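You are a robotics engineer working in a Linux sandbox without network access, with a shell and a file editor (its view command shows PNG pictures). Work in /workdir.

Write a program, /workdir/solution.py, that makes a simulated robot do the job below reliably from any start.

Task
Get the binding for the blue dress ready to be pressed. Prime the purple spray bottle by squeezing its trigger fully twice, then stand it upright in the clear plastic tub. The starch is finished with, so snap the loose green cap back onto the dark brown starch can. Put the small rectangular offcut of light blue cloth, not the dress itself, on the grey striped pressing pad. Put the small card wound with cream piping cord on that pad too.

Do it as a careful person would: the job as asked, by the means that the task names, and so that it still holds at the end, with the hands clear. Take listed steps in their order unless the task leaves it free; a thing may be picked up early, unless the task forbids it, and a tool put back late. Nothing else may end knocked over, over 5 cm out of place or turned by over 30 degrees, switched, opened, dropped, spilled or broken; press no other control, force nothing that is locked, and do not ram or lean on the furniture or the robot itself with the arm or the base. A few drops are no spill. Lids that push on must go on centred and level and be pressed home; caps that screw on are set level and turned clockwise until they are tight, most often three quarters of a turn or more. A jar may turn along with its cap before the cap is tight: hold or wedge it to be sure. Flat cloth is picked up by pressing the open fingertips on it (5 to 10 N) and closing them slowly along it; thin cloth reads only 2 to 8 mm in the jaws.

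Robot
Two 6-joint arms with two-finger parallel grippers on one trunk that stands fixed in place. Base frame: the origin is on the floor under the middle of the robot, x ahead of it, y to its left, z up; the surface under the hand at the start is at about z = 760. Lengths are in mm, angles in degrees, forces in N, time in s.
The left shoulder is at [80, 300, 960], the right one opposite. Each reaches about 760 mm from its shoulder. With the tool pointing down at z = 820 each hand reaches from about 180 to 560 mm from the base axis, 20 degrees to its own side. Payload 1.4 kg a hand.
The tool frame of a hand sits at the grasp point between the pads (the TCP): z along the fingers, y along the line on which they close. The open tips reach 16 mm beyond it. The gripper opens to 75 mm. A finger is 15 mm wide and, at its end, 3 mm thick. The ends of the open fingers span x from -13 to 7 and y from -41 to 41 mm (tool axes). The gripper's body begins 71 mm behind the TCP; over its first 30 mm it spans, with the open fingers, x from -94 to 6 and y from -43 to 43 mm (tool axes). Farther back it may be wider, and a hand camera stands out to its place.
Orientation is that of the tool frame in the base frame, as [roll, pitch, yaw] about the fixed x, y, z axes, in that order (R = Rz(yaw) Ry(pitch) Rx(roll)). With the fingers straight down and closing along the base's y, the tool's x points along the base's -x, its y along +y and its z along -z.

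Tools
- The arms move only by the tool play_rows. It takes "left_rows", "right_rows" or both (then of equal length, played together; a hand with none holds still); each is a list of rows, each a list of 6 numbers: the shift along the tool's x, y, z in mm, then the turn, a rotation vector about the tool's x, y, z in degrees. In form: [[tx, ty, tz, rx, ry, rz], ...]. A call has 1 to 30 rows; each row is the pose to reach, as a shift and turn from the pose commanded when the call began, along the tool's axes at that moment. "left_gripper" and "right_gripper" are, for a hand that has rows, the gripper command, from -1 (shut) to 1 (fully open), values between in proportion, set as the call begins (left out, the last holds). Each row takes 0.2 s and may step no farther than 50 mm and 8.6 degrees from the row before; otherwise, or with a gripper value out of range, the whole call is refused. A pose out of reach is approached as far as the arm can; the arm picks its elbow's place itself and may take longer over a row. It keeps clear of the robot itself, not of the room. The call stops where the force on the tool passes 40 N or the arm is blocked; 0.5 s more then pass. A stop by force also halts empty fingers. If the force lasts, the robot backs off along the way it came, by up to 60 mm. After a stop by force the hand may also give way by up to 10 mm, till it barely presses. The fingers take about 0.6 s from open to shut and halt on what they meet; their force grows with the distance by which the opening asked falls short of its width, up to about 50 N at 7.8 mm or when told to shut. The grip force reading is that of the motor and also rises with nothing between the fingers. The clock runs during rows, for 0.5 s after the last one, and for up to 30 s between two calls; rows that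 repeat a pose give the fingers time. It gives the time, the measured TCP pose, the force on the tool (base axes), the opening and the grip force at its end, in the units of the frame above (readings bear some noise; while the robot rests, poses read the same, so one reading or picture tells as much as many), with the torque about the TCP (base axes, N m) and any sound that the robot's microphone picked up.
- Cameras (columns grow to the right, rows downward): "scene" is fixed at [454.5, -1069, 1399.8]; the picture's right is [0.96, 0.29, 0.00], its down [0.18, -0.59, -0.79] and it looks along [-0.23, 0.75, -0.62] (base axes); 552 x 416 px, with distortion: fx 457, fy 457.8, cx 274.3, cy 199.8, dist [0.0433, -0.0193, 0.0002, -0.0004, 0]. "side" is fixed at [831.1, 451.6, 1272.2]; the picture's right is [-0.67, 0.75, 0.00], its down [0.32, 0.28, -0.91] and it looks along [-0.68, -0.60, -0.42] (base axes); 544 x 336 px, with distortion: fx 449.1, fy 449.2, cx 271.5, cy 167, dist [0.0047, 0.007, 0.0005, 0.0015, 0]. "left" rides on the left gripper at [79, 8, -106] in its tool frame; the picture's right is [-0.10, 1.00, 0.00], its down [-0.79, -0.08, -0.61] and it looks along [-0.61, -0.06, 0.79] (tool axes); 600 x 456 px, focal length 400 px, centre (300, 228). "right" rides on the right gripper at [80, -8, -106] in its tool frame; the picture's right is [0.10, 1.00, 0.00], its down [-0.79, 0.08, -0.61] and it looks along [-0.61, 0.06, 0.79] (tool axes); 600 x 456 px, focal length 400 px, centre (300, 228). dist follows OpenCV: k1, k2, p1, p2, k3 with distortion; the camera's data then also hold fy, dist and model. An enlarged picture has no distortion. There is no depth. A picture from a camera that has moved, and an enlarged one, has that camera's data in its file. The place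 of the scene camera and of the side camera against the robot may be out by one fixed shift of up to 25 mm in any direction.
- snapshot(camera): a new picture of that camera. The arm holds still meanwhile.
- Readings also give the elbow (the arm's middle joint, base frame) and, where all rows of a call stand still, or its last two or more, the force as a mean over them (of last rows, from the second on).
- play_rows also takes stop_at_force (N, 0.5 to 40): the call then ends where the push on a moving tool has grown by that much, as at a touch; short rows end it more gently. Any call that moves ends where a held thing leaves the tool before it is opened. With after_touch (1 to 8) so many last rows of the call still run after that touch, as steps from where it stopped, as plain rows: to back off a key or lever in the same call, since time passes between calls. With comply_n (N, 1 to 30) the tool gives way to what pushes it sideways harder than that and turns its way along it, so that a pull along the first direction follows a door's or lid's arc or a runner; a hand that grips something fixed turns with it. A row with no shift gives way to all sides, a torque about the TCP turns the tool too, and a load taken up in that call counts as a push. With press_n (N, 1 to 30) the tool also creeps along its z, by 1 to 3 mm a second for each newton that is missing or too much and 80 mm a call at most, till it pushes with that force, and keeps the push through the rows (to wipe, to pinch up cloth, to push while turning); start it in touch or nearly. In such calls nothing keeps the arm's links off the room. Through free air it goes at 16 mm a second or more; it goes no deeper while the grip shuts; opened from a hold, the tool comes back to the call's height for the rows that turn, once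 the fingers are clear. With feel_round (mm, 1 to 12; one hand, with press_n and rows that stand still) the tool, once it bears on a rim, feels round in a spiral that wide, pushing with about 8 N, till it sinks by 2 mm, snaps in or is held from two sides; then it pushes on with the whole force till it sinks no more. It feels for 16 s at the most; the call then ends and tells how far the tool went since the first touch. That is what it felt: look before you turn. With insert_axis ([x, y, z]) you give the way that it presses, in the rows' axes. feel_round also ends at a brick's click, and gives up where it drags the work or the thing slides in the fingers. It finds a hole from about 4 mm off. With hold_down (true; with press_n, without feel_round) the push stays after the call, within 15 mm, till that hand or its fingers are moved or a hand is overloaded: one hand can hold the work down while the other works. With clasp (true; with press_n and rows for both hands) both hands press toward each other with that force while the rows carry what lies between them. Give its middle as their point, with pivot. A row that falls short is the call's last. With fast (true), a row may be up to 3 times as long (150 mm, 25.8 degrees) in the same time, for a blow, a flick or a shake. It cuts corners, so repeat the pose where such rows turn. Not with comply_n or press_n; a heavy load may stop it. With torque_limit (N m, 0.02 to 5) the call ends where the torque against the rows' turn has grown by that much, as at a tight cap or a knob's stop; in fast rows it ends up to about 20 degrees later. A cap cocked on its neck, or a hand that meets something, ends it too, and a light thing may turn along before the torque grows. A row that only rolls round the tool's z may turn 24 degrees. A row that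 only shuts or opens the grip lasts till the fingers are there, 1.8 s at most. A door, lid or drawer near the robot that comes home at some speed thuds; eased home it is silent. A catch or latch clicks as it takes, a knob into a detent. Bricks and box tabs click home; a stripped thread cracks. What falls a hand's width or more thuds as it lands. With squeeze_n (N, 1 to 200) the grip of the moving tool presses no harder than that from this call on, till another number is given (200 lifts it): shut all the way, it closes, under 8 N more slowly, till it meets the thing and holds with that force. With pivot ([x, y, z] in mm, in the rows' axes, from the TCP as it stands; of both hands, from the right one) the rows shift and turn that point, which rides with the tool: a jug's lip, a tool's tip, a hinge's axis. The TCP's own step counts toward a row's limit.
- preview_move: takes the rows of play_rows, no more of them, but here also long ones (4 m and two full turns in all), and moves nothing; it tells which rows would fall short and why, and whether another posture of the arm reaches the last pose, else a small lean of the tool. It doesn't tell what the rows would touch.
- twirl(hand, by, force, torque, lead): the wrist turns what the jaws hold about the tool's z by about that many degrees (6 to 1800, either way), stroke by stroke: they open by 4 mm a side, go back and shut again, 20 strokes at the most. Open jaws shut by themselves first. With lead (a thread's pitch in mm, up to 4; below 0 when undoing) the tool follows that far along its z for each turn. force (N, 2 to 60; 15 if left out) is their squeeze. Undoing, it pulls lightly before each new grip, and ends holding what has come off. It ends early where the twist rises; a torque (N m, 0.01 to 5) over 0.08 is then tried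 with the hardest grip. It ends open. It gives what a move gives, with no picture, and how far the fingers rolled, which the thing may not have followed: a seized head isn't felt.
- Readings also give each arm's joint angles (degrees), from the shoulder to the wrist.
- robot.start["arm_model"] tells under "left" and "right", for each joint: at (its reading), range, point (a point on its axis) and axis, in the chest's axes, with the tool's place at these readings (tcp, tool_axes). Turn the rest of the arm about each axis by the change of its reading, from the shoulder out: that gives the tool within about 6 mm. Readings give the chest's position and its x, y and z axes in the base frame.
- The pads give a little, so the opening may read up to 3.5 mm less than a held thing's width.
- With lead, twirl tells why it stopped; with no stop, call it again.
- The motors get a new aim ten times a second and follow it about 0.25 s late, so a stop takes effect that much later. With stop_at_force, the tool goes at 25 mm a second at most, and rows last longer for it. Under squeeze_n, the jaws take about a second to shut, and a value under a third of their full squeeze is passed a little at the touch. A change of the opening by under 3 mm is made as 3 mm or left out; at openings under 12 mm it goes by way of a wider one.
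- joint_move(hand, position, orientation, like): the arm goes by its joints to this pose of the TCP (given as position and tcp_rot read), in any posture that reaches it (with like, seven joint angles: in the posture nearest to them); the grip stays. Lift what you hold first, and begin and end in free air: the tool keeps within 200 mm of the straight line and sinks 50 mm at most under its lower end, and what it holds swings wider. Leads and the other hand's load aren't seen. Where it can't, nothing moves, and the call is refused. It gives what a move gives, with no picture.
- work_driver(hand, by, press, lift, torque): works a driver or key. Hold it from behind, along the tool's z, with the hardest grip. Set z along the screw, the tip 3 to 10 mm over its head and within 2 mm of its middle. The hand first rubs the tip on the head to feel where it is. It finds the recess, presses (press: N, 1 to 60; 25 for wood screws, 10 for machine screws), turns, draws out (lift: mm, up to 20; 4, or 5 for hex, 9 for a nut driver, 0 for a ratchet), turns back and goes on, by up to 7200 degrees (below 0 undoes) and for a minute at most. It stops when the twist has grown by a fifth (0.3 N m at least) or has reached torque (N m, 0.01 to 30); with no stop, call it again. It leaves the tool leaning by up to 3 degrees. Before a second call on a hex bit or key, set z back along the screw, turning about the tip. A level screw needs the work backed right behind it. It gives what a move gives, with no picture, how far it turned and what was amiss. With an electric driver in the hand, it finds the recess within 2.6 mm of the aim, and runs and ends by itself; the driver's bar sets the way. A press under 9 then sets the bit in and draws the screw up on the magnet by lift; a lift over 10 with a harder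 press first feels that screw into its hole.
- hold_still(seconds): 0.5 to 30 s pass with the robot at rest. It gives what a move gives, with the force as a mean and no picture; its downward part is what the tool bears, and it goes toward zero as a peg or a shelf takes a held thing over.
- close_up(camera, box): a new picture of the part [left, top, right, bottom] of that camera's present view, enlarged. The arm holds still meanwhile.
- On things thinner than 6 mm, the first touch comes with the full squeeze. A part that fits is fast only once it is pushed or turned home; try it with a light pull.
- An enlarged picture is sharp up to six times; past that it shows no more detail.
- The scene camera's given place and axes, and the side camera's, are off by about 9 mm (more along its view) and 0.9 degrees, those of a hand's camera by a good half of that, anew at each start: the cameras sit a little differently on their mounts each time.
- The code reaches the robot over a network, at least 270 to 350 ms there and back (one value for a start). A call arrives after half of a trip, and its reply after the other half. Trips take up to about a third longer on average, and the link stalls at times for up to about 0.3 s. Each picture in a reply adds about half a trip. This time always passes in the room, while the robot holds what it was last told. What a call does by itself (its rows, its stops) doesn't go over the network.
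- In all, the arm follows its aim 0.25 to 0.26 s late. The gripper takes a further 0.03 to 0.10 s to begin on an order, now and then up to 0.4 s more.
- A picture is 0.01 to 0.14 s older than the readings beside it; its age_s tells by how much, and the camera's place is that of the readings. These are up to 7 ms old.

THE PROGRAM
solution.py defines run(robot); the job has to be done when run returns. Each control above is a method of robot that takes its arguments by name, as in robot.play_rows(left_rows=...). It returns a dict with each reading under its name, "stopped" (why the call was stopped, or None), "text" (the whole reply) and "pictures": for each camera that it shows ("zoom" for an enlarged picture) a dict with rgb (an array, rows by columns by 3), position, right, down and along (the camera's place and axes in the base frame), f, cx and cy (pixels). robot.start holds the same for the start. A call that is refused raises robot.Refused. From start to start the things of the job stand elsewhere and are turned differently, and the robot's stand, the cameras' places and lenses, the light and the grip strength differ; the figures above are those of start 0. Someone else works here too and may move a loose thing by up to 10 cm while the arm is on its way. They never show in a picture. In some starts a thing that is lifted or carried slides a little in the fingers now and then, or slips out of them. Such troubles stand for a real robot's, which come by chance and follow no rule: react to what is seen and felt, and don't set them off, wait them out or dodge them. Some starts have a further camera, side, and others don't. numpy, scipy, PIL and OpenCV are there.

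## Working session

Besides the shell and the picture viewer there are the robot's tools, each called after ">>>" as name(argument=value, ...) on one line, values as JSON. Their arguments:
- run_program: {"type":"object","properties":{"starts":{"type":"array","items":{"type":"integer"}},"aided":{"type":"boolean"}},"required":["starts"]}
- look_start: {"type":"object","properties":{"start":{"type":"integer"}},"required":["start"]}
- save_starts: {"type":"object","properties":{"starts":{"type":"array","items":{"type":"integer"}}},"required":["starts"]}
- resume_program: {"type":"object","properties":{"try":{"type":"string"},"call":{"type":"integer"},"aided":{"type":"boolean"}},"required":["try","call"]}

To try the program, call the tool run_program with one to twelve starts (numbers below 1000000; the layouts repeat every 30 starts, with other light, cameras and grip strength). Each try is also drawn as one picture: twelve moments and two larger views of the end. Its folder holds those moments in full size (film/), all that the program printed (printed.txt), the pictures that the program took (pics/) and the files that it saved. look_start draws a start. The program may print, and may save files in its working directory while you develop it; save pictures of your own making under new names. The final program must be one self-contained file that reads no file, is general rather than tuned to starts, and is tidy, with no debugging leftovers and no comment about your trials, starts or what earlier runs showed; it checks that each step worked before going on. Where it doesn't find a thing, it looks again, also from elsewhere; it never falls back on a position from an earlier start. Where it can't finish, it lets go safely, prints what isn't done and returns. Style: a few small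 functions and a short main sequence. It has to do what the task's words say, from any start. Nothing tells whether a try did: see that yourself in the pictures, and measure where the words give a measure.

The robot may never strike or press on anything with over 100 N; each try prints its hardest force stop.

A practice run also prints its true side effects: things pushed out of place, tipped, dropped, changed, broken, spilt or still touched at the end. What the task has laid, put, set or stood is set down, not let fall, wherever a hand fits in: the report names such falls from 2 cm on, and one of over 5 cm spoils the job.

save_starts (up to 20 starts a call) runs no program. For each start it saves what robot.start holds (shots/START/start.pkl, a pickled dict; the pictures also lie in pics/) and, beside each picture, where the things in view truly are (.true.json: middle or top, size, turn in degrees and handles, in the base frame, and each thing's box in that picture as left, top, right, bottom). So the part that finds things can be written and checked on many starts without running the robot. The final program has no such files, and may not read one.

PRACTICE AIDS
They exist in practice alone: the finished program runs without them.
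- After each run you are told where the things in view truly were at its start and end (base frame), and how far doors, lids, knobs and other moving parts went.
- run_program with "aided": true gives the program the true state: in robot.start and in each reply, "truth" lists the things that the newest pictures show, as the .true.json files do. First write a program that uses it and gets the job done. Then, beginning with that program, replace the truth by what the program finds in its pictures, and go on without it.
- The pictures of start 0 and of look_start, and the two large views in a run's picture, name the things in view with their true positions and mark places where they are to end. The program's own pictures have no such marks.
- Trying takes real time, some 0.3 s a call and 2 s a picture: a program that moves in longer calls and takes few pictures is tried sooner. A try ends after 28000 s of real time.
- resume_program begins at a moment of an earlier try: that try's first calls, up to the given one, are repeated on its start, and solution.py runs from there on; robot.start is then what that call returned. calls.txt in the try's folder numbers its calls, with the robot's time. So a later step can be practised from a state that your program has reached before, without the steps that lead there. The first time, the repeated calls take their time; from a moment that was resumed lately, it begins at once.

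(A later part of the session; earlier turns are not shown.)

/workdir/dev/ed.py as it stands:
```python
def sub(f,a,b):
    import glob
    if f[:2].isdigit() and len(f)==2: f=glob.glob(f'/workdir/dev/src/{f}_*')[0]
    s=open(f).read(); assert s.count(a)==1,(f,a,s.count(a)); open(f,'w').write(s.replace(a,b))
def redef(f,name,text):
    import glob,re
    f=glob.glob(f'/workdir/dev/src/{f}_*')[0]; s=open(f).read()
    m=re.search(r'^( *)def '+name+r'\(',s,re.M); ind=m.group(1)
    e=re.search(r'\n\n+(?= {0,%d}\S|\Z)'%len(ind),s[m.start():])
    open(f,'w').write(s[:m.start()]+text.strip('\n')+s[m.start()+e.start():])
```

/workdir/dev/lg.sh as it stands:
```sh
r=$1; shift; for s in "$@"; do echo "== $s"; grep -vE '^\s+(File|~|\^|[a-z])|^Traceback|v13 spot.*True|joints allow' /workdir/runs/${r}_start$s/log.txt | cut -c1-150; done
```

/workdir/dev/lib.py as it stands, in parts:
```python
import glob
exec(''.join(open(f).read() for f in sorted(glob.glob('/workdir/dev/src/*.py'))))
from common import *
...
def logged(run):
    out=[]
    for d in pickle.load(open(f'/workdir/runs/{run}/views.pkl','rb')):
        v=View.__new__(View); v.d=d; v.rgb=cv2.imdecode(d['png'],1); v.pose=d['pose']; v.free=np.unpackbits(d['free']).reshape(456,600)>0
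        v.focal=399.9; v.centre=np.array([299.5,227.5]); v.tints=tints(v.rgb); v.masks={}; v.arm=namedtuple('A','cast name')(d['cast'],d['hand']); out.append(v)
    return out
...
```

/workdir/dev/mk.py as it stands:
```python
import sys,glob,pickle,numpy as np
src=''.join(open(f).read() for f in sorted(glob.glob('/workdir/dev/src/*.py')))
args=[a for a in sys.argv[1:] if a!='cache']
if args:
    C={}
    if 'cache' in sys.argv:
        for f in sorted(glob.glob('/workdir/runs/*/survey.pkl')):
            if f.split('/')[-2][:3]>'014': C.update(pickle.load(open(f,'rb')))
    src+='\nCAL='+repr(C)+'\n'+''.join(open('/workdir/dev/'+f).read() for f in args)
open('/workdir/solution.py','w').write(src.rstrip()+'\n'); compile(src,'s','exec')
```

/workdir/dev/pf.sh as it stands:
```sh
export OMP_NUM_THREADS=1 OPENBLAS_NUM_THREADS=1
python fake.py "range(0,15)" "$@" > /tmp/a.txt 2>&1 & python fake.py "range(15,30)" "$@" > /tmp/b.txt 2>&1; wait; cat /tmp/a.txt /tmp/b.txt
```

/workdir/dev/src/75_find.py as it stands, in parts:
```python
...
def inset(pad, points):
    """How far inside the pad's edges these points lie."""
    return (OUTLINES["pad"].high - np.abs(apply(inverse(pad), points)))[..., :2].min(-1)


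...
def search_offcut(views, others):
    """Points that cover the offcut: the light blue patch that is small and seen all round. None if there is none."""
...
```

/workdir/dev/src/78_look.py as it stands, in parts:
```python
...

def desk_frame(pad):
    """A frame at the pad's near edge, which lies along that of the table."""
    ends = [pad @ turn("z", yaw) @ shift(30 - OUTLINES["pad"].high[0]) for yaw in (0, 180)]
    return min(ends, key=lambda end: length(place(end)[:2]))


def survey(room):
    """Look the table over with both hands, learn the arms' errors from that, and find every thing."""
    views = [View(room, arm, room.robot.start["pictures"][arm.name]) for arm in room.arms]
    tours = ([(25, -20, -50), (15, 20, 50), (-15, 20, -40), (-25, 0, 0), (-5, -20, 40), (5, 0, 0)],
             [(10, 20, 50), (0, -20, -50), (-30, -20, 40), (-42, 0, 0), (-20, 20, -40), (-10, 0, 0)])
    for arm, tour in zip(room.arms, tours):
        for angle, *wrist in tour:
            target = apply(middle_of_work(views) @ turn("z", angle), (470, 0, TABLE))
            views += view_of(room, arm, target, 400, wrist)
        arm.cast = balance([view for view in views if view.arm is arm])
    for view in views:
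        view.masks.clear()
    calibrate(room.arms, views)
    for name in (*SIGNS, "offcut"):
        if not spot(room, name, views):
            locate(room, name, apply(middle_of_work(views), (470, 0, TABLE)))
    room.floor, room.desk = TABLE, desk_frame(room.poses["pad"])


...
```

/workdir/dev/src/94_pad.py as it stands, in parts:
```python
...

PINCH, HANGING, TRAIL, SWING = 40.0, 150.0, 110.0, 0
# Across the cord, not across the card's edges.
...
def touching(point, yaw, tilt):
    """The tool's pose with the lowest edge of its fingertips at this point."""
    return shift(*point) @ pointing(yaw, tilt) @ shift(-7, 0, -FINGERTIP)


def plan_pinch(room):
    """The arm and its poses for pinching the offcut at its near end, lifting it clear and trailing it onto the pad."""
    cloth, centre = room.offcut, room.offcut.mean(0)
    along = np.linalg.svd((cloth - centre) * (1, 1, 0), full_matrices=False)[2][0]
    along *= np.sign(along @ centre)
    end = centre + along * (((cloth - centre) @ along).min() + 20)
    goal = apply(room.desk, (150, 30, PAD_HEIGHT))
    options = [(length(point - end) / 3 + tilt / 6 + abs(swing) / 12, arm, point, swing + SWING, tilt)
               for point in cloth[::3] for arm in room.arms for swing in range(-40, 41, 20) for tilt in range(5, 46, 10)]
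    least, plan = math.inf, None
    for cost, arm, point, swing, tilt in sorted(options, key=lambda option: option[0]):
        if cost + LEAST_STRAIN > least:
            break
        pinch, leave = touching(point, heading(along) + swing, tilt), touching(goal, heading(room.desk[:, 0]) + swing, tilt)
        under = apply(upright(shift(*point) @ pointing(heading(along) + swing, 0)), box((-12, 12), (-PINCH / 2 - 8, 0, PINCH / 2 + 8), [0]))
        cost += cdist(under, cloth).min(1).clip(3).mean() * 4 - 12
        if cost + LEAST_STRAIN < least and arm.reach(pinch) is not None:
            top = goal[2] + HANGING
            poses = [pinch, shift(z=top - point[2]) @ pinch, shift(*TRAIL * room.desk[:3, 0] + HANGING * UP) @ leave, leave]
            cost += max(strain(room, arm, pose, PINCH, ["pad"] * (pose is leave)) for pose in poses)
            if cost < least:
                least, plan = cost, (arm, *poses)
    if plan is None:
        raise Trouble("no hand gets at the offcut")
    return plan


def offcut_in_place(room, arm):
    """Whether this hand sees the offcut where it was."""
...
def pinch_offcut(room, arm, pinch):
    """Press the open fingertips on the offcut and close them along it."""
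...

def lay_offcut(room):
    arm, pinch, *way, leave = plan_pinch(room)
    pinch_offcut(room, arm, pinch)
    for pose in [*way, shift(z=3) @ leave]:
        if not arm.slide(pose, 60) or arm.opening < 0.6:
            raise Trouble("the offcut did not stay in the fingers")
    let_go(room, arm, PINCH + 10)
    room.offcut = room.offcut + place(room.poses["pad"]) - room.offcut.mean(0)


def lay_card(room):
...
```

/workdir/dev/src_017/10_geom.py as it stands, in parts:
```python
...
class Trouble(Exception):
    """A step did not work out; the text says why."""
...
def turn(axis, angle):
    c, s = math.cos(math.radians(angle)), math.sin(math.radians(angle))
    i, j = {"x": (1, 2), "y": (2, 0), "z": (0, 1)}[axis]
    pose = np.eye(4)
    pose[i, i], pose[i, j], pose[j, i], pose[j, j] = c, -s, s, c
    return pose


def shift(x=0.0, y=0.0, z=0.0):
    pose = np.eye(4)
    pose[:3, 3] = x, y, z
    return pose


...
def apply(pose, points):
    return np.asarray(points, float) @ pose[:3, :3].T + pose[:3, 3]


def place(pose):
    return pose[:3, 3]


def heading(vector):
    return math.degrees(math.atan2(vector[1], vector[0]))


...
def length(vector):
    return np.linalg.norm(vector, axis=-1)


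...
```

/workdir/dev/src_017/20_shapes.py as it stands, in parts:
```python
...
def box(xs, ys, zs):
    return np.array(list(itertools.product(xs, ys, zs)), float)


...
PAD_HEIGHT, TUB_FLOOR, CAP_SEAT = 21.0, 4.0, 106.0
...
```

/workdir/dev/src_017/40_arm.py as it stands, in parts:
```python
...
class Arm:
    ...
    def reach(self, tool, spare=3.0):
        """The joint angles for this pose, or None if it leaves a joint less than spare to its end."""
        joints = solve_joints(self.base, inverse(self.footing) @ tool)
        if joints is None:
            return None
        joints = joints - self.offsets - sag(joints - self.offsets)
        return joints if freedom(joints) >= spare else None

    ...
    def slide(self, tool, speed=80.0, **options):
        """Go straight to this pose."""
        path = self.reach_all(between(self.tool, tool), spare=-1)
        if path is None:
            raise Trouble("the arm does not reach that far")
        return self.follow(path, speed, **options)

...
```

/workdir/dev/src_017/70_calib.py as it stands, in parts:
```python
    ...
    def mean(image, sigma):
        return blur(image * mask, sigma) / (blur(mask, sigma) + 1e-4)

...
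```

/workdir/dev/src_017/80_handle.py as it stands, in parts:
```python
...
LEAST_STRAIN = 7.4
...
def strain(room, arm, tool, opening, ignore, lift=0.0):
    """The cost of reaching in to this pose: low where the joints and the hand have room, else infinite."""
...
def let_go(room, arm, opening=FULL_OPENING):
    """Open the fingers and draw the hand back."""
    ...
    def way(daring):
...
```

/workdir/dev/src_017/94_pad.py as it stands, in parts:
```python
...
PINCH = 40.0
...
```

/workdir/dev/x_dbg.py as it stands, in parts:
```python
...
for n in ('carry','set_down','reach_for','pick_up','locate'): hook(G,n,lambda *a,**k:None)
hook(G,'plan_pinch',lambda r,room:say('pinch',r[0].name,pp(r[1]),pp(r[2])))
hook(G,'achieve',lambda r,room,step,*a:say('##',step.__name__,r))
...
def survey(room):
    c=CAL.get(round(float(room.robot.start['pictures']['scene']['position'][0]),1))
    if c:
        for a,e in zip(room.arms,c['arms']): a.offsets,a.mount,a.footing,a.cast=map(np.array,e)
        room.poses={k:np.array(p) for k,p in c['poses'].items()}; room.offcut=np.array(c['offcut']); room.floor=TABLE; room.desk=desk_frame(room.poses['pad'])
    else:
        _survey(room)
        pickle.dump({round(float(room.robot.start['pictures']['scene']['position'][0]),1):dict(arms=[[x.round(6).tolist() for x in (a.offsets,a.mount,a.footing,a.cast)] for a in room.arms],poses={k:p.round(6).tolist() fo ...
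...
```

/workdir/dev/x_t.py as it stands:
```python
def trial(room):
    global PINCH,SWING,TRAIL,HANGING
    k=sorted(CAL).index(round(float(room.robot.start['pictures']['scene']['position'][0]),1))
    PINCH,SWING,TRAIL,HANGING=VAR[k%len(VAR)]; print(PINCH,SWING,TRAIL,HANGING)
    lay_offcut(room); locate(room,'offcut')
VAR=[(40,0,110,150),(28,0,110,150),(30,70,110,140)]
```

View /workdir/view/s.png

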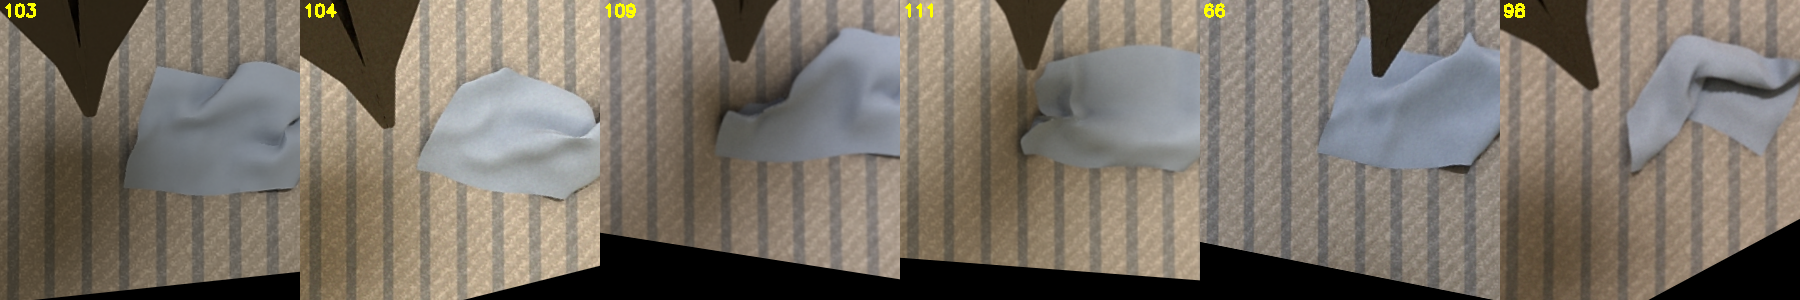

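```bash
cd /workdir/dev; cat > /tmp/e1.py <<'EOF'
import sys; sys.path.insert(0,'/workdir/dev')
from ed import *
redef('94','plan_pinch','''
def plan_pinch(room):
    """The arm and its poses for pinching the offcut at its near end, lifting it clear and trailing it onto the pad."""
    cloth, centre, lane = room.offcut, room.offcut.mean(0), near_edge(room.poses["pad"])
    along = np.linalg.svd((cloth - centre) * (1, 1, 0), full_matrices=False)[2][0]
    along *= np.sign(along @ lane[:3, 0])
    end = centre + along * (((cloth - centre) @ along).min() + 20)
    over, goal = apply(lane, [(275, 10, PAD_HEIGHT + 150), (120, 10, PAD_HEIGHT + 3)])
    options = [(length(point - end) / 3 + tilt / 6 + abs(swing) / 12, arm, point, swing, tilt)
               for point in cloth[::3] for arm in room.arms for swing in range(-60, 61, 20) for tilt in range(5, 46, 10)]
    least, plan = math.inf, None
    for cost, arm, point, swing, tilt in sorted(options, key=lambda option: option[0]):
        if cost + LEAST_STRAIN > least:
            break
        yaw = heading(along) + swing
        under = apply(shift(*point) @ turn("z", yaw), box((-12, 12), (-PINCH / 2 - 8, 0, PINCH / 2 + 8), [0]))
        cost += 4 * (cdist(under, cloth).min(1) - 3).clip(0).mean()
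        poses = [touching(point, yaw, tilt), touching((*point[:2], over[2]), yaw, tilt),
                 *(touching(stop, heading(lane[:, 0]) + swing, tilt) for stop in (over, goal))]
        if cost + LEAST_STRAIN < least and all(arm.reach(pose) is not None for pose in poses):
            cost += max(strain(room, arm, pose, PINCH, ["pad"] * (inset(room.poses["pad"], place(pose)) > 30).item())
                        for pose in poses)
            if cost < least:
                least, plan = cost, (arm, *poses)
    if plan is None:
        raise Trouble("no hand gets at the offcut")
    return plan
''')
sub('94','PINCH, HANGING, TRAIL, SWING = 40.0, 150.0, 110.0, 0','PINCH = 32.0')
redef('94','lay_offcut','''
def lay_offcut(room):
    arm, pinch, *way = plan_pinch(room)
    pinch_offcut(room, arm, pinch)
    for pose in way:
        if not arm.slide(pose, 60) or arm.opening < 0.6:
            raise Trouble("the offcut did not stay in the fingers")
    let_go(room, arm, PINCH + 15)
    room.offcut = room.offcut + place(way[-1]) - place(pinch)
''')
sub('78','def desk_frame(pad):\n    """A frame at the pad\'s near edge, which lies along that of the table."""','def near_edge(pad):\n    """A frame just inside the pad\'s near edge, which lies along that of the table; its x points across the pad."""')
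sub('78','TABLE, desk_frame(','TABLE, near_edge(')
EOF
python /tmp/e1.py; sed -i 's/desk_frame/near_edge/' fake.py x_dbg.py; sed -i 's/^    if name==.offcut.: c=room.offcut.mean.*$//' fake.py; time bash pf.sh lay_offcut lay_card | tr '\n' ';'; bash lg.sh 017 90 | tail -16;  python - <<'EOF'
import sys; sys.path.insert(0,'/workdir/dev')
from lib import *
V=logged('017_start105'); P=V[14].d['poses']
for k in (16,18): 
    c=search_offcut(V[14:k],P); print(None if c is None else (c.mean(0),len(c)*16))
EOF
```

```text
0 cloR25/f39 carR20/g16/f39 h65 11s;1 cloR35/f56 carR20/g21/f25 h47 2s;2 cloR45/f35 carR30/g28/f58 h37 10s;3 cloR25/f56 carR0/g40/f38 h42 2s;4 cloR25/f61 carR30/g36/f33 h37 2s;5 cloR35/f66 carR10/g14/f49 h37 3s;6 cloR45/f71 carR30/g38/f29 h37 2s;7 cloR35/f67 carR20/g11/f65 h38 1s;8 cloR25/f62 carR10/g20/f60 h37 3s;9 cloR45/f40 carR20/g19/f60 h37 10s;10 cloR35/f65 carR20/g28/f17 h37 1s;11 cloR45/f54 carR30/g34/f33 h38 2s;12 cloR35/f64 carR10/g34/f35 h44 2s;13 cloR45/f62 carR10/g25/f32 h38 3s;14 cloR45/f55 carR20/g14/f26 h37 1s;15 cloR35/f51 carR20/g31/f41 h38 5s;16 cloR35/f56 carR10/g37/f9 h37 3s;17 cloR45/f39 carR20/g29/f26 h38 3s;18 cloR45/f65 carR10/g18/f37 h37 2s;19 cloR35/f71 carR0/g29/f31 h37 1s;20 cloR45/f37 carR30/g35/f58 h39 7s;21 cloR35/f72 carR0/g29/f37 h37 2s;22 cloR35/f56 carR10/g26/f21 h37 1s;23 cloR25/f60 carR0/g11/f32 h38 2s;24 cloR35/f60 carR0/g37/f44 h37 3s;25 cloR35/f60 carR30/g35/f53 h38 6s;26 cloR35/f71 carR20/g25/f45 h37 1s;27 cloR45/f64 !!no hand can move the card from where it is 6s;28 cloR35/f56 carR10/g40/f39 h38 1s;29 cloR25/f55 carR10/g25/f47 h40 2s;316 plan card right tilt 20 [-33.  29.  33. -47.  -1.   6.] [  -3.4 -509.4  781. ] y128 l0.0
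325 v44 glance right card True [ 235.2 -402.3  755.1] y128 l0.1 (85, 98)
330 v45 glance right card False [ 239.3 -404.7  760.1] y129 l0.0 (13, 101)
345 v47 spot card 2 True [ 288.2 -415.8  760. ] y127 l0.0
345 plan card right tilt 10 [-32.  28.  29. -53.  -3.  20.] [  -3.4 -509.4  781. ] y127 l0.0
354 v48 glance right card True [ 291.7 -416.7  755.2] y127 l0.1 (93, 97)
358 v49 glance right card True [ 293.1 -417.9  753.8] y127 l0.1 (88, 105)
364   grip 59.7 12.4
370 v50 hold card 59.7 [-6.1 -0.  21.5] [  -1.9 -509.4  797.3] y127 l0.5 (88, 105)
373 v51 hold card 59.7 [-6.1 -0.  21.5] [  -3.2 -508.2  797.3] y127 l0.2 (88, 105)
375 v51 hold card 59.7 [-6.1 -0.  21.5] [  -3.4 -510.7  777.4] y127 l0.1 
394 v53 spot card 2 True [  -3.4 -505.4  781. ] y129 l0.0
394 v53 spot pad 2 False 
402 v55 spot pad 2 True [ 101.4 -560.4  760. ] y135 l0.0
402 ## lay_card True
407 end; cpu 36
(array([616.4 , -57.72, 760.  ]), 17120)
(array([615.94, -57.4 , 760.  ]), 17184)
real	1m0.479s
user	1m49.748s
sys	0m0.255s
```

```bash
cd /workdir/dev; python mk.py cache x_dbg.py
```

```text
(no output)
```

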